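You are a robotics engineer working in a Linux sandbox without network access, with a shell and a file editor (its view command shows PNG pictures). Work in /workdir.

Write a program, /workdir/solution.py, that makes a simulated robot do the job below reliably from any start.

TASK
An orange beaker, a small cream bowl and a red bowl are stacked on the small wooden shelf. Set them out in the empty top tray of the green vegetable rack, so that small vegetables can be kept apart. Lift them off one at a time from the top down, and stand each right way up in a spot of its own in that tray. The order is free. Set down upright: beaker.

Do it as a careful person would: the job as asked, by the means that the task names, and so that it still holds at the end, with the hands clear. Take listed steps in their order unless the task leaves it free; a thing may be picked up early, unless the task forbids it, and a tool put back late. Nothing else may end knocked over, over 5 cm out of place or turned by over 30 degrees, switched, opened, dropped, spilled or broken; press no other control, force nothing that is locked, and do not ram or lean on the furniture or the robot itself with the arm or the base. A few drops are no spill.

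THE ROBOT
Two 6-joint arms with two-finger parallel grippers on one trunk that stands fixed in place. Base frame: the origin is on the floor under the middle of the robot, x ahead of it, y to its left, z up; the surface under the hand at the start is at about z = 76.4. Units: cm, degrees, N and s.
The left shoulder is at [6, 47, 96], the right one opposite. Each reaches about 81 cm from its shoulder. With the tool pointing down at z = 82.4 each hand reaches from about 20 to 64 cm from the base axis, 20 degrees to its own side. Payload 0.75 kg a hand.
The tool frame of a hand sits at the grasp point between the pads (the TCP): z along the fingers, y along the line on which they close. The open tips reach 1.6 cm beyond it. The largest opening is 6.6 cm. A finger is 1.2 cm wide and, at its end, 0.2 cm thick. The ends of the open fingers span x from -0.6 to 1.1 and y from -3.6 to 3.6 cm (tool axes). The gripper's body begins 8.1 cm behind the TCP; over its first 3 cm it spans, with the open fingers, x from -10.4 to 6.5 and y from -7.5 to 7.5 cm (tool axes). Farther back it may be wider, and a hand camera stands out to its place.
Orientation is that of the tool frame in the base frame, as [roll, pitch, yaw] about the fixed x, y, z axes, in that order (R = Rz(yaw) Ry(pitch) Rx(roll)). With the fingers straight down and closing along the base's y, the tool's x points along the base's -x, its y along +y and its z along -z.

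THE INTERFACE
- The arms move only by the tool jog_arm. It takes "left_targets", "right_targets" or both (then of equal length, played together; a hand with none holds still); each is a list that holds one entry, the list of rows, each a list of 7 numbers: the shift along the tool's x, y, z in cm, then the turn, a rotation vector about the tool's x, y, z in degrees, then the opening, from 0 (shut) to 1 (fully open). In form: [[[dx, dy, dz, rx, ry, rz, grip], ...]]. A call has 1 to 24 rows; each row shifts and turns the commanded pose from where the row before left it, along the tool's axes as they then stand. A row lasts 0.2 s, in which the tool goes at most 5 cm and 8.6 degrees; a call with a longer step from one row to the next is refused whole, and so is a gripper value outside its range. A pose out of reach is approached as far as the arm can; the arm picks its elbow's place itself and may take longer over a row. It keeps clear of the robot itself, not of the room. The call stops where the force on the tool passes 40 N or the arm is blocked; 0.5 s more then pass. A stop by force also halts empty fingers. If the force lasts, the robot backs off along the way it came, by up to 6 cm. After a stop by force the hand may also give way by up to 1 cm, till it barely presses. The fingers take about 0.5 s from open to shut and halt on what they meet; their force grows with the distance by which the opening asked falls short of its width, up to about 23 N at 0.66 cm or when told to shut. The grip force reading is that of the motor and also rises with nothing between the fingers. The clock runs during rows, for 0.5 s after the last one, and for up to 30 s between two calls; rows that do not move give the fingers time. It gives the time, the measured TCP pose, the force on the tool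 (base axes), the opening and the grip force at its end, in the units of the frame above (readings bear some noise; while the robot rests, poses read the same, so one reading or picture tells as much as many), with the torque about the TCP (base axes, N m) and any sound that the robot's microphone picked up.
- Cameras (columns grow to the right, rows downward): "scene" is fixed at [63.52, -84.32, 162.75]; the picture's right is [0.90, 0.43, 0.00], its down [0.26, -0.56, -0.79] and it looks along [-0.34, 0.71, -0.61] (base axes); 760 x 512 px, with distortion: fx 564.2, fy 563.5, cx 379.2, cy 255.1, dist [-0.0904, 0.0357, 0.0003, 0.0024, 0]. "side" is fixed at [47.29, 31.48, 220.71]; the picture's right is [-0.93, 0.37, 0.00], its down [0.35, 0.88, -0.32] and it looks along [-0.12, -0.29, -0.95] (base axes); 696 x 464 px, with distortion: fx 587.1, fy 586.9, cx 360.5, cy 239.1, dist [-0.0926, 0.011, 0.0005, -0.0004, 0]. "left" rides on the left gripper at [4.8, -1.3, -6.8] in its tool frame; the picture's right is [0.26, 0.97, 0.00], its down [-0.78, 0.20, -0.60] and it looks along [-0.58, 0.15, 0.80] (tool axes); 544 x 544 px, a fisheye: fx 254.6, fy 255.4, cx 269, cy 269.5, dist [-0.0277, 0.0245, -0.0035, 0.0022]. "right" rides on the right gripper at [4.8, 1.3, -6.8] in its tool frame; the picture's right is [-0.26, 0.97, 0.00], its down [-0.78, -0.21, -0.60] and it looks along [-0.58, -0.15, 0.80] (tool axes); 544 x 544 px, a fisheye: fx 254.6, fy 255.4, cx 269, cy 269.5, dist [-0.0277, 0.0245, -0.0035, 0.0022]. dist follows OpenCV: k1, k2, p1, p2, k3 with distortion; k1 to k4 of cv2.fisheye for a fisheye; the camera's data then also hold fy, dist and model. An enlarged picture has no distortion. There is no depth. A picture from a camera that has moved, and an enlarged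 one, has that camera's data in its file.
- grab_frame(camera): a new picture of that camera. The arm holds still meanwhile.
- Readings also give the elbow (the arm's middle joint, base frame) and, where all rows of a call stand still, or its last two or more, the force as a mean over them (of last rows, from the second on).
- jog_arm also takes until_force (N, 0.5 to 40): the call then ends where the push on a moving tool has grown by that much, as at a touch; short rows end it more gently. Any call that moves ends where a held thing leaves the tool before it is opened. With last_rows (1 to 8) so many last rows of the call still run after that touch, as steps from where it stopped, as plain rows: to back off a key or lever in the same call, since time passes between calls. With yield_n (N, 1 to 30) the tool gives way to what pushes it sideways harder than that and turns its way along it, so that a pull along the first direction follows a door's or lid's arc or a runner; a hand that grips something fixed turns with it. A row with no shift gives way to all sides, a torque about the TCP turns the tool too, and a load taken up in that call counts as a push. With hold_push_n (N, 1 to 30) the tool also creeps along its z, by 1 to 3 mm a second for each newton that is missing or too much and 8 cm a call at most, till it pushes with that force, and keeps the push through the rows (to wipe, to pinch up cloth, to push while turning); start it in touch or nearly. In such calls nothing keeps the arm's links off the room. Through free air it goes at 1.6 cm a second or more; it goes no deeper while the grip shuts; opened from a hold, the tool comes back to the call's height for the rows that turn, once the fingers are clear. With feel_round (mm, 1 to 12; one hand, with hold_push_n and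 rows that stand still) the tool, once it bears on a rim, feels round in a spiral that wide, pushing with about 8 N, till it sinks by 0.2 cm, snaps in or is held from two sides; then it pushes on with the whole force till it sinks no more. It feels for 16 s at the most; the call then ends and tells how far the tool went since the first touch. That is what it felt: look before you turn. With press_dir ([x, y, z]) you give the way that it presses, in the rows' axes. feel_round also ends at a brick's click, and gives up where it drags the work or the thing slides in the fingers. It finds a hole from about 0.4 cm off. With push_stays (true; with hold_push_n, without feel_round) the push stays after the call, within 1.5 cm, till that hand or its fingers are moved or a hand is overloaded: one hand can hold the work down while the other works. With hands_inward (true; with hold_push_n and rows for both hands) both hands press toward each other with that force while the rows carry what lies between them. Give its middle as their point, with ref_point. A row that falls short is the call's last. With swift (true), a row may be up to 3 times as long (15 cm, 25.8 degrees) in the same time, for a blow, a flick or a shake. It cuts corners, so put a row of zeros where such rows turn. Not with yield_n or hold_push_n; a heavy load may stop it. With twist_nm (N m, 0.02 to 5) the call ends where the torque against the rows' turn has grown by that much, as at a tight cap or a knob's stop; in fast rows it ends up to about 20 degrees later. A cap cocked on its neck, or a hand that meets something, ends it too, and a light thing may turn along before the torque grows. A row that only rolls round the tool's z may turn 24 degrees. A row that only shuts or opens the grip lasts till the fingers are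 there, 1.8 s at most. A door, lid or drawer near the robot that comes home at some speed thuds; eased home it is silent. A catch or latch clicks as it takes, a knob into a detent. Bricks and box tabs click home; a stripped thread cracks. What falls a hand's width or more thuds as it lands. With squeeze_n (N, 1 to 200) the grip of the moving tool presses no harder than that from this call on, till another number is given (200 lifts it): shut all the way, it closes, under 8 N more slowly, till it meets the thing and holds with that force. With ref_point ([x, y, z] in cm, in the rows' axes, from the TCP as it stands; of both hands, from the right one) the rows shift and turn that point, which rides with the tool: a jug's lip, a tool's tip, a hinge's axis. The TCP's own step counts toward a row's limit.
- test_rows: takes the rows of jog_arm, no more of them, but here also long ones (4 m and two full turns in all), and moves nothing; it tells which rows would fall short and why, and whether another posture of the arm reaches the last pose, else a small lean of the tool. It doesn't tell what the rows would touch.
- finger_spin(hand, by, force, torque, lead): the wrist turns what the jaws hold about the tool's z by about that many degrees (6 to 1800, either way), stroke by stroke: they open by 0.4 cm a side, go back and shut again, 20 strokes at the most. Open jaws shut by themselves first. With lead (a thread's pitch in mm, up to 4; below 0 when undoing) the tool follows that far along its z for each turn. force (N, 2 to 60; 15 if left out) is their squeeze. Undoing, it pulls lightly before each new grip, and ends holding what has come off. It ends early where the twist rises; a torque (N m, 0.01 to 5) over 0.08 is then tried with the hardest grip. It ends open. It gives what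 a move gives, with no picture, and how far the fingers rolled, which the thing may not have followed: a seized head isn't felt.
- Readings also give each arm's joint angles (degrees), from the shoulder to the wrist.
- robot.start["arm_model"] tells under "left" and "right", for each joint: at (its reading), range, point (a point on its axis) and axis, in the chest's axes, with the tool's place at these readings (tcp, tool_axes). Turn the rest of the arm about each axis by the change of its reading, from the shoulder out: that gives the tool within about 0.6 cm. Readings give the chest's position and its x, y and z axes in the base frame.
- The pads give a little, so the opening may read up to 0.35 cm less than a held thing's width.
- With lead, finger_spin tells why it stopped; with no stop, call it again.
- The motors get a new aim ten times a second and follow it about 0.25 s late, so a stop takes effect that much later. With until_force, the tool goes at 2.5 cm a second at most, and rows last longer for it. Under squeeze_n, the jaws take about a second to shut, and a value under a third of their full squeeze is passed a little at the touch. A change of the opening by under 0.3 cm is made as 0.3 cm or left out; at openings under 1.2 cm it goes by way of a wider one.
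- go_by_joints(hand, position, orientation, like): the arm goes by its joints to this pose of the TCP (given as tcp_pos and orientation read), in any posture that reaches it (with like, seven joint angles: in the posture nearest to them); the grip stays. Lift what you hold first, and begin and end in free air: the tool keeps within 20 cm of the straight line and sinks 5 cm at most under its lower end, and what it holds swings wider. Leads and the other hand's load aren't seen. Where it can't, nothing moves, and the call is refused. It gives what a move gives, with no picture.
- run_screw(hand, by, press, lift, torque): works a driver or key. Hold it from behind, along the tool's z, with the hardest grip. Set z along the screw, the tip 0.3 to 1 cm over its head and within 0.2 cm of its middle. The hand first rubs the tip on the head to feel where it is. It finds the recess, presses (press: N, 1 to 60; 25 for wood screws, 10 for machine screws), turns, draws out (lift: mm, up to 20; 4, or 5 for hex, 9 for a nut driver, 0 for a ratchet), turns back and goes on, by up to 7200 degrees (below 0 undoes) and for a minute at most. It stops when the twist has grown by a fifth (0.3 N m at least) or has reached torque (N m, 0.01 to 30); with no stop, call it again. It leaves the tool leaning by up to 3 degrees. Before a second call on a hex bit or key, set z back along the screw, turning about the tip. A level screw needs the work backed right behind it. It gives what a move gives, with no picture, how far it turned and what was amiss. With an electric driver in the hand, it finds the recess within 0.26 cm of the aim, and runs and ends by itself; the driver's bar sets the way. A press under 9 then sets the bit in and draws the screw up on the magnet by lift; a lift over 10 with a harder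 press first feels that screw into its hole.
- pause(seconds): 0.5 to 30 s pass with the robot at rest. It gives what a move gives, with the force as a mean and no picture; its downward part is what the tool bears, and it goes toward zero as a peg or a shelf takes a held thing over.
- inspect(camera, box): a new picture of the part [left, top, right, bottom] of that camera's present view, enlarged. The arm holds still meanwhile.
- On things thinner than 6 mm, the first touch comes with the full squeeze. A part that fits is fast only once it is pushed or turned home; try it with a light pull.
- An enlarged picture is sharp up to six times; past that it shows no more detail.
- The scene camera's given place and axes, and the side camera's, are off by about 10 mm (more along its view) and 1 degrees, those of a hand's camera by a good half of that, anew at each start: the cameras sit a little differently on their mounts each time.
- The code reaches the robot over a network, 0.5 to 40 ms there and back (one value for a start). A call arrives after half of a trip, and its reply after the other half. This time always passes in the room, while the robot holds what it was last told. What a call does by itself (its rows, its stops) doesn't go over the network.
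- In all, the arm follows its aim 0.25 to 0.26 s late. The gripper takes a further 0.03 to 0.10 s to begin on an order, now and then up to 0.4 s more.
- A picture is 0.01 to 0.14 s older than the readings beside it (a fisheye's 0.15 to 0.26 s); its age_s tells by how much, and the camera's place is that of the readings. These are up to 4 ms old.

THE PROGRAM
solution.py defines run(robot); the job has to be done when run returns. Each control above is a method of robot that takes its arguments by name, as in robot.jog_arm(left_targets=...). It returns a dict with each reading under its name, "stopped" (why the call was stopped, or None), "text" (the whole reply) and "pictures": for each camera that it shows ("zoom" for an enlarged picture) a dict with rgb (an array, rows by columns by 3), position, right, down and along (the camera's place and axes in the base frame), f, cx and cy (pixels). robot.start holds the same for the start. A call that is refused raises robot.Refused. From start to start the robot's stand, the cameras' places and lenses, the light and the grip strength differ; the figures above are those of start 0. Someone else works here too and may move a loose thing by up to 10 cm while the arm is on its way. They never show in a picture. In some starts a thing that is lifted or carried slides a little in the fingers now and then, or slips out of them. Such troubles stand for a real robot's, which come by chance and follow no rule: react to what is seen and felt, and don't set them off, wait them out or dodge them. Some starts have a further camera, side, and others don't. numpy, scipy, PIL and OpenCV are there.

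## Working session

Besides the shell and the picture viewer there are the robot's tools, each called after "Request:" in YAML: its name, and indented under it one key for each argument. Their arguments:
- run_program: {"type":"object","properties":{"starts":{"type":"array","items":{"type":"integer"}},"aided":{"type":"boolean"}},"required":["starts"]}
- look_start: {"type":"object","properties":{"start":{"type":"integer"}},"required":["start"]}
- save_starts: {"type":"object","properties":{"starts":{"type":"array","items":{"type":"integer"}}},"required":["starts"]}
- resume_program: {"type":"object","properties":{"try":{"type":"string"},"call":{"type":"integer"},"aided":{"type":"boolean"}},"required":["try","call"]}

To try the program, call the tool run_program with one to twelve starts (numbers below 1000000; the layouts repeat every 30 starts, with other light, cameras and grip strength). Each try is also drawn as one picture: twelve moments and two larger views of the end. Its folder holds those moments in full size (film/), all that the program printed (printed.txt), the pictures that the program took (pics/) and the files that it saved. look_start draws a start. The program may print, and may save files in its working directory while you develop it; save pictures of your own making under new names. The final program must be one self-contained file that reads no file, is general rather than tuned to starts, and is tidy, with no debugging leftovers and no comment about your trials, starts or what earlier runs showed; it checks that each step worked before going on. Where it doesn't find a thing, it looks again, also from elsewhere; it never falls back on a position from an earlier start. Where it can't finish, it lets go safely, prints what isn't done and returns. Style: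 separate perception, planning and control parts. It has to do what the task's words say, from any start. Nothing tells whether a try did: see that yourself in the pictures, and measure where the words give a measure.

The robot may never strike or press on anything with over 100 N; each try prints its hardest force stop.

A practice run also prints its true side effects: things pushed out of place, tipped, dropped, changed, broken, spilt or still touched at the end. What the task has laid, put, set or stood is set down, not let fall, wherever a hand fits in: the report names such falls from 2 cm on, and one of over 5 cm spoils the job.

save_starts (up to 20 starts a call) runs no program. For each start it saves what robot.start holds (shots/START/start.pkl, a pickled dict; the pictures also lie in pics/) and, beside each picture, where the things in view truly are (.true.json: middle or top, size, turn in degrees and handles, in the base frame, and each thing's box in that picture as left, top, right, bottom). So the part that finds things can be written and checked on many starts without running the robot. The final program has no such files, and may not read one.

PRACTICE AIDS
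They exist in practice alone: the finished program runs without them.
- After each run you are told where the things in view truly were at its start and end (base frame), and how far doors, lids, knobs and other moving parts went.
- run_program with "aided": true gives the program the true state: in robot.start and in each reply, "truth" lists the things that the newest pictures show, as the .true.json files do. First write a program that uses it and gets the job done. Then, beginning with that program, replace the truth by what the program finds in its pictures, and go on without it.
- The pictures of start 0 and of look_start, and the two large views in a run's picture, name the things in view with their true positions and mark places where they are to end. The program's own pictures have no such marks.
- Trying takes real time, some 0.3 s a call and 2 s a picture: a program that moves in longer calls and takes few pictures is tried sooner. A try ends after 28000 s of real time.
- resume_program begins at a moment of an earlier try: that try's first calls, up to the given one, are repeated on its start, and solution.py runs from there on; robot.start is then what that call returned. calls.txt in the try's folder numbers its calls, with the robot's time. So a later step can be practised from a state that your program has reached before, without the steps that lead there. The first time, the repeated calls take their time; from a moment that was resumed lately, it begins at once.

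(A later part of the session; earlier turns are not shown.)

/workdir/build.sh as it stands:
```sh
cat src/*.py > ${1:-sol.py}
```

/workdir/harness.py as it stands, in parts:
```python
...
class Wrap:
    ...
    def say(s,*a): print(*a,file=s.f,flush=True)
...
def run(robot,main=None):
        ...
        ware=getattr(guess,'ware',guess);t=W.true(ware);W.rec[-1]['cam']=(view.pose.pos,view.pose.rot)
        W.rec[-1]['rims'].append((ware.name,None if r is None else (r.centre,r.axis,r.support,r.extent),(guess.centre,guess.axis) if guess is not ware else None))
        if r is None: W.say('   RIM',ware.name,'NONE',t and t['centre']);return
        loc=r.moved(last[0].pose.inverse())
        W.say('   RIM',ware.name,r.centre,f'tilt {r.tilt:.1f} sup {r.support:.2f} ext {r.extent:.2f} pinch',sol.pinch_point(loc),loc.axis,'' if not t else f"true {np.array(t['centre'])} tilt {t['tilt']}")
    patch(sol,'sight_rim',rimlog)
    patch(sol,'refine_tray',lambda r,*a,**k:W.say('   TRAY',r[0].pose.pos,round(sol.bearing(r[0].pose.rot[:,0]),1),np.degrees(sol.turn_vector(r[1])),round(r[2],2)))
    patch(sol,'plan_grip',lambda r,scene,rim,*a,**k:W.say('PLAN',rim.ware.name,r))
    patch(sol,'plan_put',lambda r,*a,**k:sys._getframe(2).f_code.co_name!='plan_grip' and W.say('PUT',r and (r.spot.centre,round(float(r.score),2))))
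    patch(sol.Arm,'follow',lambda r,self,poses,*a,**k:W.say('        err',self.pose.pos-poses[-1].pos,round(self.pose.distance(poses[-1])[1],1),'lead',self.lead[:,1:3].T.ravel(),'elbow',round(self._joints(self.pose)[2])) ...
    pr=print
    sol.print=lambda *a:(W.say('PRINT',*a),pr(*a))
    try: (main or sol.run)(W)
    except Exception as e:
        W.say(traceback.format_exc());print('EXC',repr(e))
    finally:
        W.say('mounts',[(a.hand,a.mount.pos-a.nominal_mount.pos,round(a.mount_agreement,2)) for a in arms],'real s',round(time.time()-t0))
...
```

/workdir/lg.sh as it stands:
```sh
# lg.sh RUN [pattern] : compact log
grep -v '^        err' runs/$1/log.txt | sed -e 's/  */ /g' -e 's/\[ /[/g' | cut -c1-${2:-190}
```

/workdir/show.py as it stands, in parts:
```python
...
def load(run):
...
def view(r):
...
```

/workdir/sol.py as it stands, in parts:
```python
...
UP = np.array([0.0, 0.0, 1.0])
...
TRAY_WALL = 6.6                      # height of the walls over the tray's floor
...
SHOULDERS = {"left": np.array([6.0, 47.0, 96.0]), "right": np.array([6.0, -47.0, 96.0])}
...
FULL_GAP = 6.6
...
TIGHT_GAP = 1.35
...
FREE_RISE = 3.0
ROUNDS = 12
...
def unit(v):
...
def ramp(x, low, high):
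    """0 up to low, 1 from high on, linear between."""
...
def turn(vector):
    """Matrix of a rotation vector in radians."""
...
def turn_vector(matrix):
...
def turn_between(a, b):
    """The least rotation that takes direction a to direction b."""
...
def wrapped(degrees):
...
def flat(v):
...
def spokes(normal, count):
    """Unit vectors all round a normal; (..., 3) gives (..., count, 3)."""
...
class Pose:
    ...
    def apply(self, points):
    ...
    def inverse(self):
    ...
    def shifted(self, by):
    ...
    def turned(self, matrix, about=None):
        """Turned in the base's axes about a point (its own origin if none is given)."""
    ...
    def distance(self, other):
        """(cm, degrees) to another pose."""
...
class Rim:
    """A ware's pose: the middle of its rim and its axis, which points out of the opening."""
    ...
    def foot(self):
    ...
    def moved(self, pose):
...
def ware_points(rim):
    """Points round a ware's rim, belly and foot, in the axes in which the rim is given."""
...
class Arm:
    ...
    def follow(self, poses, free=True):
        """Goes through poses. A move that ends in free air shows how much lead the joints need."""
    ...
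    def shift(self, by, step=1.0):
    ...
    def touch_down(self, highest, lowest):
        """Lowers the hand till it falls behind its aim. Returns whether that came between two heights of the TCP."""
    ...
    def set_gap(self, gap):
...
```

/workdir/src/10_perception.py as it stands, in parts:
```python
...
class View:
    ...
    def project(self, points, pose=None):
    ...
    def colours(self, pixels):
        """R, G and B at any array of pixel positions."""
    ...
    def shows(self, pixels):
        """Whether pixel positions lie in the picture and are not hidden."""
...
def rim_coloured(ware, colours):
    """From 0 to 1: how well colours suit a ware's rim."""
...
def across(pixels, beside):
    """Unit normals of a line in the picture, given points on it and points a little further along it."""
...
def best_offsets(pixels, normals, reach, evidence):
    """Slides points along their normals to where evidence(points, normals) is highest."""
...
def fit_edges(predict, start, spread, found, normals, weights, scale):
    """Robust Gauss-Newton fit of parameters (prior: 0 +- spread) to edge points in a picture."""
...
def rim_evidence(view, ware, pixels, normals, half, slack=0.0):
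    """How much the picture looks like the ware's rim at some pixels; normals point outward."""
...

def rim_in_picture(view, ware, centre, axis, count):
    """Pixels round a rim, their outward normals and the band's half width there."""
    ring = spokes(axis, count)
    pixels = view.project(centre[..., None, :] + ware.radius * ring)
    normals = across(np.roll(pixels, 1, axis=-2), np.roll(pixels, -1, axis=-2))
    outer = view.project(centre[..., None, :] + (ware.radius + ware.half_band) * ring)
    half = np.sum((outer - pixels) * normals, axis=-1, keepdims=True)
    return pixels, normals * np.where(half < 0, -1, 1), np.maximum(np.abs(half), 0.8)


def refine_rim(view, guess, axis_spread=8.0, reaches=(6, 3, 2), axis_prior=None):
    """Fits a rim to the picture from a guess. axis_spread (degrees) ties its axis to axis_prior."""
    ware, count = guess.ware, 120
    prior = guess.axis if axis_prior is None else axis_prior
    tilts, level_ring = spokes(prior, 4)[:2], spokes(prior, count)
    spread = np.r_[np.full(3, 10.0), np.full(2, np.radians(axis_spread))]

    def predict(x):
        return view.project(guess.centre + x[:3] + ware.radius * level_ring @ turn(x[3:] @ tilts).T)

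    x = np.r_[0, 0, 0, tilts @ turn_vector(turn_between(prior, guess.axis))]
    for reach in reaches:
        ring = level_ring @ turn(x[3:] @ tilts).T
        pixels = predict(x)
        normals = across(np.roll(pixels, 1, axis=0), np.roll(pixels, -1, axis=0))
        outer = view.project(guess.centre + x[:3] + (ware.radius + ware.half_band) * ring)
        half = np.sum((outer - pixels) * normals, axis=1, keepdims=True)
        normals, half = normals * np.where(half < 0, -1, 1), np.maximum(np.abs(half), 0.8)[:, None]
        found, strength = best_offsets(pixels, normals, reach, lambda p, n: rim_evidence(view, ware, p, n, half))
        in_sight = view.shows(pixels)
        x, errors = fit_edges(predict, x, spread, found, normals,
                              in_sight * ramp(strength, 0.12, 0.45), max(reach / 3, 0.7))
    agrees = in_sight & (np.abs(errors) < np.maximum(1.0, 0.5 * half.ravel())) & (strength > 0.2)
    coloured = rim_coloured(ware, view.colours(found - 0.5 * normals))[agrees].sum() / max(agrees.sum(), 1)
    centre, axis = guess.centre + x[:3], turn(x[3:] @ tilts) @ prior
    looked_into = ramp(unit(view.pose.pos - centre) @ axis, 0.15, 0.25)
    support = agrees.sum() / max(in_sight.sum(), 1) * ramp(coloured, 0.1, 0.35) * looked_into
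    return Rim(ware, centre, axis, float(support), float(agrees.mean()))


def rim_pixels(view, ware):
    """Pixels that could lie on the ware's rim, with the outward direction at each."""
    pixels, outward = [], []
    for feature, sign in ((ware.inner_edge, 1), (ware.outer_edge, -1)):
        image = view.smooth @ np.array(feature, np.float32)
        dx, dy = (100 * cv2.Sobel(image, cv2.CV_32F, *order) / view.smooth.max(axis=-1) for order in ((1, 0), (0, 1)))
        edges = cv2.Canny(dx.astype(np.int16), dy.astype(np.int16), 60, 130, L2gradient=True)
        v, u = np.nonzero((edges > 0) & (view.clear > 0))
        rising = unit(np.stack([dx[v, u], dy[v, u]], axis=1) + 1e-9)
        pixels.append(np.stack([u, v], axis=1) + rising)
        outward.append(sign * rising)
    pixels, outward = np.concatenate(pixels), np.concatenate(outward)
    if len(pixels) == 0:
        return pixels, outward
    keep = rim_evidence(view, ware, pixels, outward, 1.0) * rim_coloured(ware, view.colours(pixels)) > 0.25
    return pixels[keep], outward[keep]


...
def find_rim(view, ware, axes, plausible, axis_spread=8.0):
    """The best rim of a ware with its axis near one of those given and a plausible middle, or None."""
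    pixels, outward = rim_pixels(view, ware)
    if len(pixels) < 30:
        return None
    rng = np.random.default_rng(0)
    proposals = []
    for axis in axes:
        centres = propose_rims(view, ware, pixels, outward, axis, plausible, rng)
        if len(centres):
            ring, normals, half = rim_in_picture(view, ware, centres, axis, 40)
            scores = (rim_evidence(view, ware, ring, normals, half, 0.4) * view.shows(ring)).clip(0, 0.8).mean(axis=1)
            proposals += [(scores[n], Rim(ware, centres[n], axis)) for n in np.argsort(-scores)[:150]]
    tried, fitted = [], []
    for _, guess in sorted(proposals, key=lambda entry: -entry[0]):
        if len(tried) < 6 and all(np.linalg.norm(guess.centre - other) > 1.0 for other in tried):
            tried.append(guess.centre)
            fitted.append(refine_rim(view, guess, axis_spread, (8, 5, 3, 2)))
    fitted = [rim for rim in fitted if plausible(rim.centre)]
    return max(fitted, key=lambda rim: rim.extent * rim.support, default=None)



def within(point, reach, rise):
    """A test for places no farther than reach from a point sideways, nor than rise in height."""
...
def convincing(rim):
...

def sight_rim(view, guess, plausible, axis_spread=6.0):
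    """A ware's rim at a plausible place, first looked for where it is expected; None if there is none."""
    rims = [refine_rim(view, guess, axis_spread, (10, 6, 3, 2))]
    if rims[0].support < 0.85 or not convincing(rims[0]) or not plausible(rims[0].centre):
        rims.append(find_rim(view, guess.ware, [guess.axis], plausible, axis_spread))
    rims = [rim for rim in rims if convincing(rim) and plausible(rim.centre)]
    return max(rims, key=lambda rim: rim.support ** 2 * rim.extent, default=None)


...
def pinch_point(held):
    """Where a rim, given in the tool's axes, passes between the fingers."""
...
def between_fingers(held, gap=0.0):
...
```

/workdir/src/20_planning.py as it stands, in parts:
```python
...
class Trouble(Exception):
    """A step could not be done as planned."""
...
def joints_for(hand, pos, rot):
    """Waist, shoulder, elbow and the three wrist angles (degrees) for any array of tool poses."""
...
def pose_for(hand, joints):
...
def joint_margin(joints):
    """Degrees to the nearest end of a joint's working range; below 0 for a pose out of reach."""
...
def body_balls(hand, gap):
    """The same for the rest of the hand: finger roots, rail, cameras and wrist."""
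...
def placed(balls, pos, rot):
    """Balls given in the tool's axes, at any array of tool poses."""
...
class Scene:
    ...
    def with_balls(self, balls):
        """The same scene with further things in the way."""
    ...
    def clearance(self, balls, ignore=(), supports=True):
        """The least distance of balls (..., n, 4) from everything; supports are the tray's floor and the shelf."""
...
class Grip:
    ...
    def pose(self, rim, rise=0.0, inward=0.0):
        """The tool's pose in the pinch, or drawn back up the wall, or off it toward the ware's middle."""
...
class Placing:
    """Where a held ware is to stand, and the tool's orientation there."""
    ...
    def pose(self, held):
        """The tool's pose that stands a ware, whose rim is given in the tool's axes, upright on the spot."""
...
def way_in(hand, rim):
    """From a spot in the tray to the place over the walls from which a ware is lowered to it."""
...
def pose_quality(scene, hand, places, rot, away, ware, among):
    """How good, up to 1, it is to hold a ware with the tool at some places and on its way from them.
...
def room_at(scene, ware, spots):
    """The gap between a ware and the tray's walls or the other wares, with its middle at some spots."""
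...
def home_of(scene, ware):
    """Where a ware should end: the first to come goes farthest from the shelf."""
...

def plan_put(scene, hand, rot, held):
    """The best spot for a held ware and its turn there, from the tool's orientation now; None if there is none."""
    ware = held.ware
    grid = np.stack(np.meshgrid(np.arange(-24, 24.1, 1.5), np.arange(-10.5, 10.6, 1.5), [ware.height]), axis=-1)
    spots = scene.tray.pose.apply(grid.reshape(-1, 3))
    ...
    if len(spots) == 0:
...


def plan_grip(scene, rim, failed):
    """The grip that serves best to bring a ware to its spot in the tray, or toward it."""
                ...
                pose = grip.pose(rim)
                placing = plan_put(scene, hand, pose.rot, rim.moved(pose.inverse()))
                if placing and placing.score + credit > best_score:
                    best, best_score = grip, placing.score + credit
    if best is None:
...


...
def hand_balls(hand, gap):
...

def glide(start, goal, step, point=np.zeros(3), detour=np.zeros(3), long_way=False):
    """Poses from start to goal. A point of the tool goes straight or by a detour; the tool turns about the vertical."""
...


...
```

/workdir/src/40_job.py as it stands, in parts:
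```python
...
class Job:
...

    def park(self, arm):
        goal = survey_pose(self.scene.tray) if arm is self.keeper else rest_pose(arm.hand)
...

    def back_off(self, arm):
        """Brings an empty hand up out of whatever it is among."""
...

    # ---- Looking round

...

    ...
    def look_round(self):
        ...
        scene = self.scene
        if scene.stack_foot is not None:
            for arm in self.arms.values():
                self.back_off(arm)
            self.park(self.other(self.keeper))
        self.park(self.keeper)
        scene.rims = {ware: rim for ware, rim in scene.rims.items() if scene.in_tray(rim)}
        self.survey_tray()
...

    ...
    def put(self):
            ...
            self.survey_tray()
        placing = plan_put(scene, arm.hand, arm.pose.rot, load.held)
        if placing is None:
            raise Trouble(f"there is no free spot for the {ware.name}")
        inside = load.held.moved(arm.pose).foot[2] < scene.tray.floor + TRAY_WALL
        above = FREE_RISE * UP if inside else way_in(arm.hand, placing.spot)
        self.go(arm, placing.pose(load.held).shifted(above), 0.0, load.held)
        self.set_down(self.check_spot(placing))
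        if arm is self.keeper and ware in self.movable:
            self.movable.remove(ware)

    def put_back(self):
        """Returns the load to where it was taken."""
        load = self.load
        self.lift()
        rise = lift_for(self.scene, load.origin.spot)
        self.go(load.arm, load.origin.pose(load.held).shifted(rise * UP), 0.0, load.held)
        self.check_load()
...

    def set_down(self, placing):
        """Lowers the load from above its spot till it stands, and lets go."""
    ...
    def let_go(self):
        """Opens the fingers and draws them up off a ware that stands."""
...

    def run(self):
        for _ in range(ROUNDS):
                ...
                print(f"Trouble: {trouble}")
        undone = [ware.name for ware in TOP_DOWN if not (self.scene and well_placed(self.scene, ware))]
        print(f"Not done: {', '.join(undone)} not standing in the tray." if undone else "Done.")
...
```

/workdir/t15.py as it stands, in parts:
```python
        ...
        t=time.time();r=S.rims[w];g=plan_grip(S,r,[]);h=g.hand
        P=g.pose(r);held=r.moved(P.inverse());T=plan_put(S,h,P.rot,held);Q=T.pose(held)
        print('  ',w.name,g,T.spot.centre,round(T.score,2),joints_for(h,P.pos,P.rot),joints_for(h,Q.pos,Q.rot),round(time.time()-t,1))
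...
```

```bash
cd /workdir && python3 - <<'E'
s=open('src/20_planning.py').read()
a=s.index('def plan_put(');b=s.index('def plan_grip(')
s=s[:a]+'''def plan_put(scene, hand, pose, held):
    """Spots for a held ware, each with its turn there, from the tool's pose now; the best first."""
    ware = held.ware
    grid = np.stack(np.meshgrid(np.arange(-24, 24.1, 1.5), np.arange(-10.5, 10.6, 1.5), [ware.height]), axis=-1)
    spots = scene.tray.pose.apply(grid.reshape(-1, 3))
    spots = spots[room_at(scene, ware, spots) > 1.0]
    if len(spots) == 0:
        return []
    roomy = room_at(scene, ware, spots) / 3.0
    astray = np.linalg.norm(spots - home_of(scene, ware), axis=1)
    away = way_in(hand, Rim(ware, spots, UP))
    upright = turn_between(pose.rot @ held.axis, UP) @ pose.rot
    roll = joints_for(hand, pose.pos, pose.rot)[5]
    placings = []
    for yaw in range(-180, 180, 15):
        rot = turn(np.radians(yaw) * UP) @ upright
        places = spots - rot @ held.centre
        quality = np.minimum(pose_quality(scene, hand, places, rot, away, ware, {ware}), roomy)
        score = np.where(quality > 0, quality - 0.03 * np.minimum(astray, 8.0) - 0.002 * astray, -np.inf)
        best = score.argmax()
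        if quality[best] > 0:
            twist = abs(joints_for(hand, places[best], rot)[5] - roll)
            placings.append(Placing(Rim(ware, spots[best], UP), rot, score[best] - abs(yaw) / 1500 - ramp(twist, 120, 240)))
    return sorted(placings, key=lambda placing: -placing.score)


'''+s[b:]
s=s.replace('''                placing = plan_put(scene, hand, pose.rot, rim.moved(pose.inverse()))
                if placing and placing.score + credit > best_score:
                    best, best_score = grip, placing.score + credit''','''                placings = plan_put(scene, hand, pose, rim.moved(pose.inverse()))
                if placings and placings[0].score + credit > best_score:
                    best, best_score = grip, placings[0].score + credit''')
a=s.index('def glide(')
s=s[:a]+'''def hump(part):
    """How much of a detour is taken at some part of the way."""
    return min(1.0, 4 * part, 4 * (1 - part))


def glide(start, goal, step, point=np.zeros(3), detour=np.zeros(3)):
    """Poses from start to goal. A point of the tool goes straight or by a detour; the tool turns about the vertical."""
    _, _, z, w = Rotation.from_matrix(goal.rot @ start.rot.T).as_quat()
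    yaw = np.radians(wrapped(np.degrees(2 * np.arctan2(z, w))))
    lean = turn_vector(start.rot.T @ turn(-yaw * UP) @ goal.rot)
    first, last = start.apply(point), goal.apply(point)
    angle = abs(yaw) + np.linalg.norm(lean)
    length = np.linalg.norm(last - first) + 2.5 * np.linalg.norm(detour) + np.linalg.norm(point) * angle
    count = int(np.ceil(max(length / step, np.degrees(angle) / (2.0 * step), 1)))
    poses = []
    for part in np.arange(1, count + 1) / count:
        rot = turn(part * yaw * UP) @ start.rot @ turn(part * lean)
        poses.append(Pose(first + part * (last - first) + hump(part) * detour - rot @ point, rot))
    return poses


def swing(hand, start, goal, step, detour):
    """The same with the joints turning evenly, so that none runs into the end of its range."""
    first, last = joints_for(hand, start.pos, start.rot), joints_for(hand, goal.pos, goal.rot)
    length = start.distance(goal)[0] + 2.5 * np.linalg.norm(detour)
    count = int(np.ceil(max(length / step, np.abs(last - first).max() / (2.0 * step), 1)))
    return [pose_for(hand, first + part * (last - first)).shifted(hump(part) * detour) for part in np.arange(1, count + 1) / count]


def plan_route(scene, hand, start, goal, gap, step, held=None):
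    """Poses along the freest of several ways to a goal, or None; held is a ware's rim in the tool's axes."""
    balls = hand_balls(hand, gap)
    if held:
        balls = np.concatenate([balls, np.pad(ware_points(held), ((0, 0), (0, 1)))])
    point = held.centre if held else np.zeros(3)
    inward = unit(flat(SHOULDERS[hand] - (start.pos + goal.pos) / 2))
    least_margin = min(-4.0, joint_margin(joints_for(hand, start.pos, start.rot)) - 2.0)
    options = []
    for by_joints, pull, rise in product((False,) if held else (False, True), (0.0, 4.0, 9.0), (0, 2, 4, 7, 10, 14, 19)):
        detour = rise * UP + pull * inward
        poses = swing(hand, start, goal, step, detour) if by_joints else glide(start, goal, step, point, detour)
        pos, rot = np.array([p.pos for p in [start] + poses]), np.array([p.rot for p in [start] + poses])
        joints = joints_for(hand, pos, rot)
        if joint_margin(joints).min() < least_margin or np.abs(np.diff(joints, axis=0)).max() > 60:
            continue
        room = scene.clearance(placed(balls, pos, rot), {held.ware} if held else ())
        if room.min() > min(0.5, room[0] - 0.2, room[-1] - 0.2):
            options.append((min(room.min(), 2.0 if held else 4.0) - 0.04 * rise - 0.1 * pull - by_joints, poses))
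    return max(options, key=lambda option: option[0])[1] if options else None
'''
open('src/20_planning.py','w').write(s)

s=open('src/40_job.py').read()
a=s.index('    def go(');b=s.index('    def park(')
s=s[:a]+'''    def route(self, arm, goal, gap):
        other = self.other(arm)
        scene = self.scene.with_balls(placed(body_balls(other.hand, other.gap), other.pose.pos, other.pose.rot))
        held = self.load.held if self.load and self.load.arm is arm else None
        return plan_route(scene, arm.hand, arm.pose, goal, max(arm.gap, gap), 2.0 if held else 3.0, held)

    def go(self, arm, goal, gap):
        route = self.route(arm, goal, gap)
        if route is None:
            raise Trouble(f"the {arm.hand} hand has no free way")
        arm.opening = gap
        arm.follow(route)

'''+s[b:]
a=s.index('        placing = plan_put(');b=s.index('        self.set_down(self.check_spot')
s=s[:a]+'''        inside = load.held.moved(arm.pose).foot[2] < scene.tray.floor + TRAY_WALL
        for placing in plan_put(scene, arm.hand, arm.pose, load.held):
            above = placing.pose(load.held).shifted(FREE_RISE * UP if inside else way_in(arm.hand, placing.spot))
            route = self.route(arm, above, 0.0)
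            if route:
                break
        else:
            raise Trouble(f"there is no free spot in reach for the {ware.name}")
        arm.follow(route)
'''+s[b:]
s=s.replace("shifted(rise * UP), 0.0, load.held)","shifted(rise * UP), 0.0)")
a=s.index('    def run(self):');b=s.index('        undone = ')
s=s[:a]+'''    def attempt(self, step):
        """Does a step and returns its result; None after a trouble."""
        try:
            return step()
        except (Trouble, self.robot.Refused) as trouble:
            print(f"Trouble: {trouble}")
            return None

    def lower_anywhere(self):
        """The last resort with a load: straight down onto whatever is under it."""
        arm = self.load.arm
        self.attempt(lambda: arm.touch_down(np.inf, self.scene.tray.floor))
        self.let_go()

    def give_up(self):
        """Sets down what is held and takes the hands away."""
        for step in (self.put_back, self.lower_anywhere):
            if self.load:
                self.attempt(step)
        if self.scene and self.scene.stack_foot is not None:
            self.attempt(self.clear_hands)

    def run(self):
        if not any(self.attempt(self.work) for _ in range(ROUNDS)):
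            self.give_up()
'''+s[b:]
s=s.replace('''        if scene.stack_foot is not None:
            for arm in self.arms.values():
                self.back_off(arm)
            self.park(self.other(self.keeper))
        self.park(self.keeper)
''','''        if scene.stack_foot is not None:
            self.clear_hands()
        self.park(self.keeper)
''')
a=s.index('    def back_off(');b=s.index('    # ---- Looking round')
s=s[:a]+'''    def clear_hands(self):
        """Brings the empty hands up out of whatever they are among, and parks them."""
        for arm in self.arms.values():
            if self.scene.clearance(placed(hand_balls(arm.hand, FULL_GAP), arm.pose.pos, arm.pose.rot)) < 2.0:
                arm.set_gap(max(arm.opening, TIGHT_GAP))
                arm.shift(6.0 * UP)
        self.park(self.other(self.keeper))
        self.park(self.keeper)

'''+s[b:]
open('src/40_job.py','w').write(s)
h=open('harness.py').read()
h=h.replace("W.say('PUT',r and (r.spot.centre,round(float(r.score),2)))","W.say('PUT',r and (r[0].spot.centre,round(float(r[0].score),2)))")
open('harness.py','w').write(h)
t=open('t15.py').read().replace("plan_put(S,h,P.rot,held)","plan_put(S,h,P,held)[0]")
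open('t15.py','w').write(t)
E
sh build.sh && python3 t15.py | cut -c1-150
cat > slide.py <<'E'
# largest in-hand change between successive looks at a held ware
import glob,re,sys,numpy as np
for f in sorted(glob.glob('runs/'+sys.argv[1]+'/log.txt')):
    gap={};prev=None;hand=None;out=[]
    for l in open(f):
        m=re.search(r'#(\d+) t\d+ (\w+) rows.* gap ([\d.]+)',l)
        if m: gap[m.group(2)]=float(m.group(3))
        m=re.search(r'#(\d+) grab_frame (\w+)',l)
        if m: hand=m.group(2);n=m.group(1);first=True
        m=re.search(r'RIM (\w+).*sup ([\d.]+).*pinch \[(.*?)\] \[(.*?)\]',l)
        if m and first:
            first=False
            if gap.get(hand,6)<0.7:
                cur=(m.group(1),np.array(m.group(3).split(),float),np.array(m.group(4).split(),float))
                if prev and prev[0]==cur[0]:
                    dz=cur[1][2]-prev[1][2];da=np.degrees(np.linalg.norm(cur[2]-prev[2]))
                    if abs(dz)>0.5 or da>9: out.append(f'#{n} {cur[0]} dz {dz:.1f} da {da:.0f} sup {m.group(2)}')
                prev=cur
            elif prev and prev[0]==m.group(1) and gap.get(hand,6)<3: prev=None
    if out: print(f.split('/')[1],out)
E
python3 slide.py '01[34]*'
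```

```text
[ 17.2  25.9 115.5]
[ 17.2 -25.9 115.5]
13
   beaker Grip(hand='left', azimuth=150, lean=20) [ 36.  -11.5  86.4] 0.55 [-56.5  20.7  80.7  19.7  84.7  59.9] [-62.9  52.2  47.7   8.6  61.3 143.6]
      route 23 foot z [95.1 95.9 95.8 94.5 93.3 92.  89.5 86.1] 0.1
   beaker Grip(hand='right', azimuth=180, lean=0) [ 42.  -50.5  86.4] 0.98 [ 55.1  24.4  95.4  -3.9  58.  -33. ] [ -5.6   4.8 125.6   0.5  45.6 -96. ]
      route 20 foot z [79.4 79.3 79.2 79.2 79.1 79.  78.9] 0.1
   cream bowl Grip(hand='right', azimuth=285, lean=-30) [ 42.  -35.5  82. ] 0.93 [  62.5   42.9   56.3  -18.    53.1 -122. ] [ 39.7  20.8 121.2 -36.9 
      route 36 foot z [94.8 95.3 95.8 95.9 95.1 94.3 93.5 92.7 91.9 90.7 88.6 86.4] 0.1
   red bowl Grip(hand='right', azimuth=270, lean=-20) [ 42.  -16.   82.5] 0.99 [  62.4   44.8   50.4  -13.5   65.6 -111.9] [ 40.6  17.2 121.9 -27.2  2
      route 20 foot z [89.7 90.2 89.9 89.2 88.6 87.5 85.6] 0.1
18
   beaker Grip(hand='left', azimuth=225, lean=-10) [36.  -6.5 86.4] 0.65 [-47.9  11.1  92.6   4.8  66.6  -4.1] [-63.5  49.7  50.2  -1.   69.4  27.1] 0
      route 20 foot z [95.1 96.  95.4 93.9 92.4 90.2 86.3] 0.1
   beaker Grip(hand='right', azimuth=180, lean=0) [ 42.  -45.5  86.4] 0.98 [ 58.5  31.5  83.1  -3.8  63.3 -29.9] [  3.6   4.6 125.8  -0.3  45.6 -86.2]
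      route 20 foot z [79.4 79.3 79.2 79.2 79.1 79.  78.9] 0.1
   cream bowl Grip(hand='left', azimuth=210, lean=0) [43.5 -9.5 82. ] 0.4 [-54.4  16.6  94.6  12.9  68.1   0.9] [-58.8  58.4  41.8   3.1  68.2  75.4] 
      route 23 foot z [94.9 95.7 95.7 94.4 93.2 91.9 89.5 86.1] 0.1
   cream bowl Grip(hand='right', azimuth=180, lean=0) [ 42.  -30.5  82. ] 1.0 [ 54.   33.8  88.9 -12.5  50.8 -28.6] [ 33.   11.2 128.5 -12.8  30.8 -46
      route 11 foot z [79.4 79.2 79.1 78.9] 0.1
   red bowl Grip(hand='left', azimuth=210, lean=-10) [ 42.  -11.   82.5] 0.76 [-55.8  10.8 104.5  13.6  54.4  -1.7] [-63.5  58.1  42.1   2.4  64.3  41
      route 19 foot z [89.7 90.2 89.8 89.1 88.4 87.  85. ] 0.1
23
   beaker Grip(hand='left', azimuth=225, lean=0) [36.  -1.5 86.4] 0.66 [-42.9  11.   92.2   4.1  76.7   1.1] [-63.2  49.5  50.2   4.   79.6  11.1] 1.2
      route 19 foot z [95.1 96.1 95.2 93.6 92.1 89.1 85. ] 0.1
   beaker Grip(hand='right', azimuth=195, lean=0) [ 42.  -40.5  86.4] 0.98 [ 60.6  37.6  72.2  -3.1  67.4 -43.3] [ 10.3   5.4 124.8   0.5  45.9 -95. ]
      route 20 foot z [79.4 79.3 79.2 79.2 79.1 79.  78.9] 0.1
   cream bowl Grip(hand='left', azimuth=210, lean=0) [42. -6. 82.] 0.69 [-50.    9.8 104.6  13.2  64.1   4.4] [-62.7  55.2  48.    9.5  68.9  39.5] 1.
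      route 22 foot z [94.9 95.8 95.5 94.2 92.9 91.6 88.5 85. ] 0.1
   cream bowl Grip(hand='right', azimuth=195, lean=0) [ 42.  -25.5  82. ] 1.0 [ 55.9  33.9  88.9 -10.5  48.6 -42.7] [ 36.4  13.4 125.1  -8.5  30.7 -61
      route 10 foot z [79.4 79.2 79.1 78.9] 0.1
   red bowl Grip(hand='left', azimuth=210, lean=0) [43.5 -6.  82.5] 0.92 [-52.1   9.7 105.5  13.3  63.7   2.1] [-62.4  54.3  49.3   9.5  68.6  39.8] 0
      route 19 foot z [89.7 90.2 89.8 89.1 88.4 87.  85. ] 0.1
013_start10 ['#83 beaker dz -0.8 da 4 sup 0.93', '#103 cream dz -0.8 da 3 sup 0.90', '#134 cream dz 0.7 da 2 sup 1.00', '#136 cream dz -0.6 da 2 sup 1.00']
013_start11 ['#26 beaker dz 0.6 da 2 sup 0.87', '#67 beaker dz 0.6 da 3 sup 1.00', '#85 cream dz -1.3 da 19 sup 0.69', '#172 red dz 0.6 da 7 sup 0.98', '#175 red dz 0.5 da 1 sup 1.00']
013_start12 ['#22 beaker dz -2.6 da 11 sup 0.86', '#25 beaker dz 1.2 da 5 sup 1.00', '#84 cream dz -0.9 da 5 sup 1.00', '#87 cream dz 1.3 da 2 sup 0.96']
013_start13 ['#52 beaker dz -0.7 da 4 sup 0.96', '#63 beaker dz -0.5 da 3 sup 1.00', '#80 cream dz 0.8 da 3 sup 1.00']
013_start3 ['#26 beaker dz -0.5 da 2 sup 1.00', '#89 cream dz 2.2 da 3 sup 0.97', '#126 red dz 0.8 da 5 sup 0.97', '#128 red dz -0.6 da 1 sup 1.00']
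013_start5 ['#18 beaker dz 0.5 da 1 sup 1.00', '#21 beaker dz -0.6 da 4 sup 0.78', '#80 cream dz 0.9 da 1 sup 1.00']
013_start6 ['#21 beaker dz -2.0 da 10 sup 0.72', '#112 cream dz 0.8 da 1 sup 0.97', '#115 cream dz -0.6 da 2 sup 0.98']
013_start7 ['#22 beaker dz 1.3 da 6 sup 0.80', '#34 beaker dz -0.9 da 4 sup 0.84', '#81 cream dz 1.4 da 5 sup 1.00']
014_start15 ['#25 beaker dz 0.7 da 3 sup 0.89']
014_start16 ['#56 beaker dz -1.0 da 6 sup 0.98', '#64 beaker dz 0.7 da 3 sup 0.90', '#83 cream dz 1.3 da 5 sup 0.98']
014_start17 ['#19 beaker dz -0.6 da 4 sup 0.83']
014_start18 ['#20 beaker dz -1.1 da 6 sup 0.94', '#82 cream dz 0.7 da 2 sup 0.98']
014_start19 ['#20 beaker dz -0.6 da 5 sup 0.98', '#25 beaker dz 0.6 da 3 sup 0.90']
014_start21 ['#83 cream dz 0.8 da 3 sup 1.00']
014_start22 ['#106 cream dz 1.0 da 3 sup 0.97', '#146 cream dz 1.0 da 1 sup 0.96', '#181 red dz 0.5 da 1 sup 1.00']
014_start23 ['#84 cream dz 1.8 da 5 sup 0.98']
014_start24 ['#117 cream dz -0.6 da 5 sup 1.00']
```

```bash
cd /workdir && for p in "013_start12 22" "013_start6 21" "013_start3 89" "014_start23 84" "013_start7 22" "014_start16 56"; do set -- $p; echo "== $p"; sh lg.sh $1 200 | grep -v 'TRAY\|PUT' | grep -B5 -A7 "#$2 grab" | grep 'RIM\|left rows\|right rows' | grep -v ' \[-0.1[0-9] -\?0.0' | cut -c1-135; done
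```

```text
== 013_start12 22
 RIM beaker [38.97 13.03 98.41] tilt 2.5 sup 0.71 ext 0.45 pinch [0.46 0.05 -0.54] [0.35 0.13 -0.93] true [39. 13. 92.9] tilt 0
 #19 t24 left rows 3 p [36.22 15.01 97.86] gap 0.34 gf 33.2 F [-1.4 -0.4 4.7] 
 RIM beaker [39.31 13.09 97.67] tilt 6.6 sup 0.85 ext 0.38 pinch [0.38 0.15 0.76] [0.35 -0.02 -0.94] true [39. 13.1 93. ] tilt 3
 #21 t27 left rows 12 p [36. 15.04 105.38] gap 0.31 gf 33.0 F [-0.4 0.4 -8.6] 
 RIM beaker [38.18 13.47 106.86] tilt 5.6 sup 0.86 ext 0.36 pinch [0.34 -0.42 -1.8 ] [0.33 0.17 -0.93] true [39. 13.2 100.5] tilt 4
 #24 t32 left rows 22 p [39.44 -8.49 92.78] gap 0.31 gf 32.9 F [-17.7 28. -4.7] 
 RIM beaker [38.38 -11.38 93.67] tilt 4.8 sup 1.00 ext 0.43 pinch [0.37 -0.21 -0.59] [0.33 0.08 -0.94] true [37.8 -12.3 88.7] tilt 10
 #26 t34 left rows 7 p [40.57 -8.26 88.7 ] gap 0.31 gf 33.1 F [0.2 0.9 3.9] 
== 013_start6 21
 RIM beaker [38.99 12.13 98.83] tilt 2.2 sup 0.73 ext 0.47 pinch [0.41 -0.25 -0.31] [0.35 0.16 -0.92] true [39. 13. 92.9] tilt 0
 #18 t26 left rows 3 p [35.94 13.35 98.13] gap 0.34 gf 32.9 F [-3.4 6.4 2.1] 
 RIM beaker [39.88 12.19 97.86] tilt 11.5 sup 0.80 ext 0.37 pinch [0.44 0.28 1.35] [0.36 -0.01 -0.93] true [39.3 13.1 93. ] tilt 2
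 #20 t30 left rows 16 p [36.07 13.45 108.25] gap 0.34 gf 32.6 F [-10. 17.9 -10.9] 
 RIM beaker [39.28 12.4 109.14] tilt 2.2 sup 0.72 ext 0.33 pinch [0.45 -0.07 -0.65] [0.4 0.16 -0.9 ] true [39.4 12.9 103.1] tilt 2
 #23 t36 left rows 24 p [40.11 -6.69 97.49] gap 0.34 gf 32.4 F [-16.8 25.8 -6.4] 
 #24 t37 left rows 3 p [40.64 -8.64 94.28] gap 0.34 gf 33.3 F [-6.3 10.4 0.6] 
 RIM beaker [39.56 -11.71 95.01] tilt 3.0 sup 1.00 ext 0.44 pinch [0.41 -0.14 -0.5 ] [0.36 0.13 -0.92] true [39.4 -11.4 89.5] tilt 6
 #26 t39 left rows 8 p [42.1 -9.26 89.24] gap 0.34 gf 33.0 F [-12.2 17.7 -0.3] 
== 013_start3 89
 RIM cream bowl [39.34 11.36 93.03] tilt 6.5 sup 0.95 ext 0.58 pinch [0.38 0.76 -0.28] [0.48 -0.09 -0.87] true [38.9 12.6 90.4] tilt 7
 #86 t103 right rows 3 p [39.94 6.68 92.3 ] gap 0.23 gf 33.4 F [-1.2 -3.7 4. ] 
 RIM cream bowl [38.83 11.42 93.52] tilt 2.8 sup 0.92 ext 0.39 pinch [0.47 0.6 -1.64] [0.47 -0.25 -0.85] true [38.8 13.1 90.2] tilt 2
 #88 t106 right rows 12 p [39.98 6.71 98.92] gap 0.2 gf 32.5 F [-9.5 -18.2 -7.4] 
 RIM cream bowl [39.39 12.65 98.28] tilt 3.0 sup 0.97 ext 0.48 pinch [0.36 -0.01 0.59] [0.43 -0.25 -0.87] true [39.3 13.1 95.9] tilt 7
 #90 t112 right rows 24 p [33.07 -24.2 95.42] gap 0.2 gf 33.0 F [6.8 10.1 -3.7] 
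 #91 t114 right rows 10 p [32.7 -34.07 91.34] gap 0.2 gf 33.1 F [7.5 8. -1.4] 
 RIM cream bowl [38.35 -34.85 91.16] tilt 1.1 sup 1.00 ext 0.49 pinch [0.36 0.15 0.18] [0.42 -0.27 -0.87] true [39.2 -34. 89.4] tilt 4
 #93 t117 right rows 11 p [35.73 -33.87 84.53] gap 0.2 gf 33.2 F [-10.3 -6.4 3.4] 
== 014_start23 84
 RIM cream bowl [38.98 22.58 92.79] tilt 0.8 sup 0.91 ext 0.61 pinch [0.34 -0.34 0.14] [-0.01 0.21 -0.98] true [39. 23. 90.] tilt 0
 #81 t92 left rows 3 p [34.54 19.39 92.96] gap 0.29 gf 28.6 F [0.8 -3.1 7.8] 
 RIM cream bowl [38.56 22.6 93.72] tilt 6.3 sup 0.78 ext 0.39 pinch [0.35 -0.45 -1.16] [0.08 0.25 -0.96] true [39.1 23.3 90. ] tilt 1
 #83 t95 left rows 11 p [34.54 19.34 99.56] gap 0.29 gf 29.2 F [0.6 -0.5 -9.7] 
 RIM cream bowl [39.27 23.1 98.72] tilt 2.1 sup 0.98 ext 0.52 pinch [0.39 0.06 0.64] [0. 0.25 -0.97] true [38.9 23.2 96.3] tilt 3
 #85 t96 left rows 4 p [34.57 19.32 101.29] gap 0.29 gf 29.3 F [1.5 -1.6 -8.8] 
 RIM cream bowl [39.2 23.04 100.61] tilt 2.6 sup 1.00 ext 0.53 pinch [0.37 0. 0.45] [0. 0.25 -0.97] true [38.9 23.2 98. ] tilt 4
 #88 t102 left rows 23 p [34.61 -2.77 91.53] gap 0.25 gf 29.3 F [-3.4 6.8 2. ] 
== 013_start7 22
 #18 t21 left rows 10 p [36.09 20.17 103.88] gap 0.25 gf 33.0 F [-1.3 1. -9.2] 
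 RIM beaker [37.69 22.46 104.56] tilt 10.0 sup 0.98 ext 0.40 pinch [0.43 -0.65 -1.29] [0.03 0.17 -0.99] true [38.6 22.7 98.8] tilt 1
 #21 t26 left rows 23 p [32.39 -4.99 93.97] gap 0.25 gf 33.3 F [-13.4 30.4 -5. ] 
 RIM beaker [35.71 -5.62 94.25] tilt 5.4 sup 0.80 ext 0.36 pinch [0.49 -0.04 0.01] [-0.01 0.07 -1. ] true [36.6 -6.2 89.8] tilt 10
 #23 t29 left rows 7 p [32.28 -3.7 88.9 ] gap 0.25 gf 32.9 F [14.9 -31.5 0.9] 
 RIM beaker [35.65 -4.37 88.81] tilt 0.6 sup 0.83 ext 0.38 pinch [0.48 0.02 0.06] [0.01 0.08 -1. ] true [36. -4.9 84.1] tilt 5
 #25 t31 left rows 3 p [32.33 -3.75 88.39] gap 0.25 gf 33.1 F [12.6 -27.6 -1.2] 
 #26 t31 left rows 1 p [32.4 -3.75 88.29] gap 0.25 gf 33.1 F [14.6 -29.4 0.9] 
 #27 t32 left rows 1 p [32.41 -3.78 88.03] gap 0.25 gf 33.9 F [13.9 -28.9 0.5] 
== 014_start16 56
 RIM beaker [36.12 -1.91 86.39] tilt 3.2 sup 0.98 ext 0.38 pinch [0.46 0.15 -0.2 ] [-0. -0.04 -1. ] true [36. -1.8 81.4] tilt 0
 #53 t60 right rows 5 p [32.85 -2.4 88.36] gap 0.33 gf 32.8 F [-2.5 -3.1 -8.7] 
 RIM beaker [36.39 -1.84 88.39] tilt 3.7 sup 1.00 ext 0.40 pinch [0.46 -0. 0.11] [-0.01 -0.04 -1. ] true [36. -1.8 83.6] tilt 2
 #55 t65 right rows 21 p [40.91 -40.15 89.66] gap 0.26 gf 32.9 F [14.3 3.1 -3.1] 
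 RIM beaker [44. -39.73 90.28] tilt 4.6 sup 0.98 ext 0.36 pinch [0.46 0.35 -0.9 ] [-0. -0.14 -0.99] true [44.2 -39.1 84.8] tilt 3
 #57 t67 right rows 4 p [39.64 -41.22 88.7 ] gap 0.26 gf 32.8 F [14.5 2.6 -2.1] 
 RIM beaker [42.59 -40.81 89.63] tilt 1.5 sup 0.89 ext 0.34 pinch [0.47 0.44 -1.11] [-0. -0.16 -0.99] true [43.3 -40.2 84.1] tilt 4
 #59 t68 right rows 4 p [39.57 -41.37 86.61] gap 0.26 gf 33.3 F [3.4 -0.2 6.7] 
 #60 t69 right rows 1 p [39.58 -41.38 86.29] gap 0.26 gf 32.7 F [4.5 1.1 5.8] 
 #61 t70 right rows 1 p [39.63 -41.4 86.17] gap 0.26 gf 32.9 F [2. -0.4 10.7] 
```

```bash
cd /workdir && python3 - <<'E'
s=open('src/10_perception.py').read()
a=s.index('def refine_rim(');b=s.index('def rim_pixels(')
s=s[:a]+'''def refine_rim(view, guess, axis_spread, reaches, pads=None):
    """Fits a rim to the picture from a guess, to which axis_spread (degrees) ties its axis.

    Given the pose of pads that hold the rim, it may slide and turn between them, but not leave them.
    """
    ware = guess.ware
    tilts, ring = spokes(guess.axis, 4)[:2], spokes(guess.axis, 120)
    frame = pads or Pose(guess.centre, np.eye(3))
    spread = np.r_[(1.0, PAD_SPREAD, 1.0) if pads else (10.0, 10.0, 10.0), np.full(2, np.radians(axis_spread))]

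    def motion(x):
        return Pose(np.zeros(3), np.eye(3)).turned(turn(x[3:] @ tilts), frame.pos).shifted(frame.rot @ x[:3])

    def predict(x, radius=ware.radius):
        return view.project(motion(x).apply(guess.centre + radius * ring))

    x = np.zeros(5)
    for reach in reaches:
        pixels = predict(x)
        normals, half = band_across(pixels, predict(x, ware.radius + ware.half_band))
        found, strength = best_offsets(pixels, normals, reach, lambda p, n: rim_evidence(view, ware, p, n, half[:, None]))
        in_sight = view.shows(pixels)
        x, errors = fit_edges(predict, x, spread, found, normals,
                              in_sight * ramp(strength, 0.12, 0.45), max(reach / 3, 0.7))
    agrees = in_sight & (np.abs(errors) < np.maximum(1.0, 0.5 * half.ravel())) & (strength > 0.2)
    coloured = rim_coloured(ware, view.colours(found - 0.5 * normals))[agrees].sum() / max(agrees.sum(), 1)
    rim = guess.moved(motion(x))
    looked_into = ramp(unit(view.pose.pos - rim.centre) @ rim.axis, 0.15, 0.25)
    support = agrees.sum() / max(in_sight.sum(), 1) * ramp(coloured, 0.1, 0.35) * looked_into
    return replace(rim, support=float(support), extent=float(agrees.mean()))


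'''+s[b:]
a=s.index('def rim_in_picture(');b=s.index('def refine_rim(')
s=s[:a]+'''def band_across(pixels, outer):
    """Outward normals and half widths of a rim's band, from pixels round its middle and round its outer edge."""
    normals = across(np.roll(pixels, 1, axis=-2), np.roll(pixels, -1, axis=-2))
    half = np.sum((outer - pixels) * normals, axis=-1, keepdims=True)
    return normals * np.where(half < 0, -1, 1), np.maximum(np.abs(half), 0.8)


'''+s[b:]
s=s.replace('''            ring, normals, half = rim_in_picture(view, ware, centres, axis, 40)
''','''            ring, outer = (view.project(centres[:, None] + radius * spokes(axis, 40))
                           for radius in (ware.radius, ware.radius + ware.half_band))
            normals, half = band_across(ring, outer)
''')
s=s.replace("default=None)\n\n\n\ndef within","default=None)\n\n\ndef within")
s+='''

PAD_SPREAD = 0.03
LIP = 0.13


def sight_held(view, tool, held):
    """The rim of a held ware, in the tool's axes like the guess; None if it isn't seen between the fingers."""
    def fitted(guess):
        pinch = pinch_point(guess)
        offset = np.array([0.0, -LIP * np.sign(guess.centre[1]) - pinch[1], 0.0])
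        guess = replace(guess, centre=guess.centre + offset).moved(tool)
        return refine_rim(view, guess, 12.0, (10, 6, 3, 2), Pose(tool.apply(pinch + offset), tool.rot)).moved(tool.inverse())

    rims = [fitted(held)]
    if rims[0].support < 0.85:
        found = find_rim(view, held.ware, [tool.rot @ held.axis], within(tool.apply(held.centre), 4.0, 4.0), 12.0)
        rims += [fitted(found.moved(tool.inverse()))] if found else []
    return best_of(rim for rim in rims if between_fingers(rim))
'''
s=s.replace('''    rims = [rim for rim in rims if convincing(rim) and plausible(rim.centre)]
    return max(rims, key=lambda rim: rim.support ** 2 * rim.extent, default=None)
''','''    return best_of(rim for rim in rims if rim and plausible(rim.centre))
''')
s=s.replace('''def sight_rim(''','''def best_of(rims):
    return max(filter(convincing, rims), key=lambda rim: rim.support ** 2 * rim.extent, default=None)


def sight_rim(''')
open('src/10_perception.py','w').write(s)
E
sh build.sh; cat reg.py | head -40; cat devlib.py | head -40
```

```text
"""reg.py RUNGLOB [thr]: rerun rim sighting on logged pictures: from the logged guess, from scratch, and for absent wares"""
from show import *
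import time,os
from multiprocessing import Pool
np.set_printoptions(precision=2,suppress=True,linewidth=200)
def truth(r,w):
    for t in r['truth'] or []:
        if (t['name']=='beaker' and w is BEAKER) or (t['name']=='enamel bowl' and w is not BEAKER and (max(t['size'][:2])>13.4)==(w is RED)):
            return np.array(t['centre'])+[0,0,w.height/2],t['tilt']
def one(d):
    cv2.setNumThreads(1);out=[]
    for r in load(d[5:]):
        v=view(r)
        for name,f,g in r['rims']:
            w=W[name];t=truth(r,w)
            if g is None: continue
            G=Rim(w,*g);ref=f[0] if f else (t[0] if t else None)
            present=ref is not None and np.linalg.norm(ref-G.centre)<12 and (t is None or t[1]<20)
            P=within(G.centre,20,4)
            b=find_rim(v,w,[G.axis],P,6.0)
            a=refine_rim(v,G,6.0,(10,6,3,2))
            def s(x): return (0,0,0) if x is None else (x.support,x.extent,np.linalg.norm(x.centre-ref) if present else 0)
            out.append((d[5:],r['n'],name,present,s(a),s(b)))
    return out
if __name__=='__main__':
    ds=[d for g in sys.argv[1].split(',') for d in sorted(glob.glob('runs/'+g)) if os.path.exists(d+'/log.pkl')];thr=float(sys.argv[2]) if len(sys.argv)>2 else .75
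    R=sum(Pool(4).map(one,ds),[])
    for name in W:
        p=[x for x in R if x[2]==name and x[3]];n=[x for x in R if x[2]==name and not x[3]]
        if p: print(name,len(p),'best support pct',np.percentile([max(x[4][0],x[5][0]) for x in p],[0,5,25,50]),'scratch',np.percentile([x[5][0] for x in p],[0,5,25,50]),'extent',np.percentile([max(x[4][1],x[5][1]) for x in p],[0,5,50]),'| absent',len(n),np.sort([x[5][0] for x in n])[-4:])
        for x in p:
            best=max(x[4],x[5],key=lambda s:s[0]**2*s[1])
            if x[5][0]<thr or best[2]>0.6: print('   ',x[0],x[1],np.array(x[4]),np.array(x[5]))
import numpy as np, pickle, cv2
from scipy.spatial.transform import Rotation as Rot
np.set_printoptions(precision=2,suppress=True,linewidth=160)
def unit(v): v=np.asarray(v,float); return v/np.linalg.norm(v)
def pose(r,h): return np.array(r[h+'_tcp_pos']),Rot.from_euler('xyz',r[h+'_orientation'],degrees=True).as_matrix()
def frame(z,y):
    z=unit(z); y=np.asarray(y,float); y=unit(y-z*(y@z)); return np.column_stack([np.cross(y,z),y,z])
class Cam:
    def __init__(s,p):
        s.p=np.array(p['position'],float); s.R=np.column_stack([p['right'],p['down'],p['along']]).astype(float)
        s.f=p['f'];s.fy=p.get('fy',p['f']);s.cx=p['cx'];s.cy=p['cy'];s.dist=p.get('dist');s.model=p.get('model');s.rgb=p.get('rgb')
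    def proj(s,P):
        X=(np.asarray(P,float)-s.p)@s.R
        return s.projc(X)
    def projc(s,X):
        x,y,z=X[...,0],X[...,1],X[...,2]
        if s.model=='fisheye':
            r=np.hypot(x,y)+1e-12;t=np.arctan2(r,z);k=s.dist
            td=t*(1+k[0]*t**2+k[1]*t**4+k[2]*t**6+k[3]*t**8);u=x*td/r;v=y*td/r
        else:
            u=x/z;v=y/z
            if s.model=='radial':
                k1,k2,p1,p2,k3=s.dist;r2=u*u+v*v;g=1+k1*r2+k2*r2**2+k3*r2**3
                u,v=u*g+2*p1*u*v+p2*(r2+2*u*u),v*g+p1*(r2+2*v*v)+2*p2*u*v
        return np.stack([s.f*u+s.cx,s.fy*v+s.cy],-1)
    def rayc(s,px):
        px=np.asarray(px,float);u=(px[...,0]-s.cx)/s.f;v=(px[...,1]-s.cy)/s.fy
        if s.model=='fisheye':
            td=np.hypot(u,v)+1e-12;t=td.copy();k=s.dist
            for _ in range(12): t=td/(1+k[0]*t**2+k[1]*t**4+k[2]*t**6+k[3]*t**8)
            return np.stack([u/td*np.sin(t),v/td*np.sin(t),np.cos(t)],-1)
        if s.model=='radial':
            k1,k2,p1,p2,k3=s.dist;a,b=u.copy(),v.copy()
            for _ in range(12):
                r2=a*a+b*b;g=1+k1*r2+k2*r2**2+k3*r2**3
                a,b=(u-2*p1*a*b-p2*(r2+2*a*a))/g,(v-p1*(r2+2*b*b)-2*p2*a*b)/g
            u,v=a,b
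        X=np.stack([u,v,np.ones_like(u)],-1);return X/np.linalg.norm(X,axis=-1,keepdims=True)
    def ray(s,px): return s.rayc(px)@s.R.T
    def onz(s,px,z):
```

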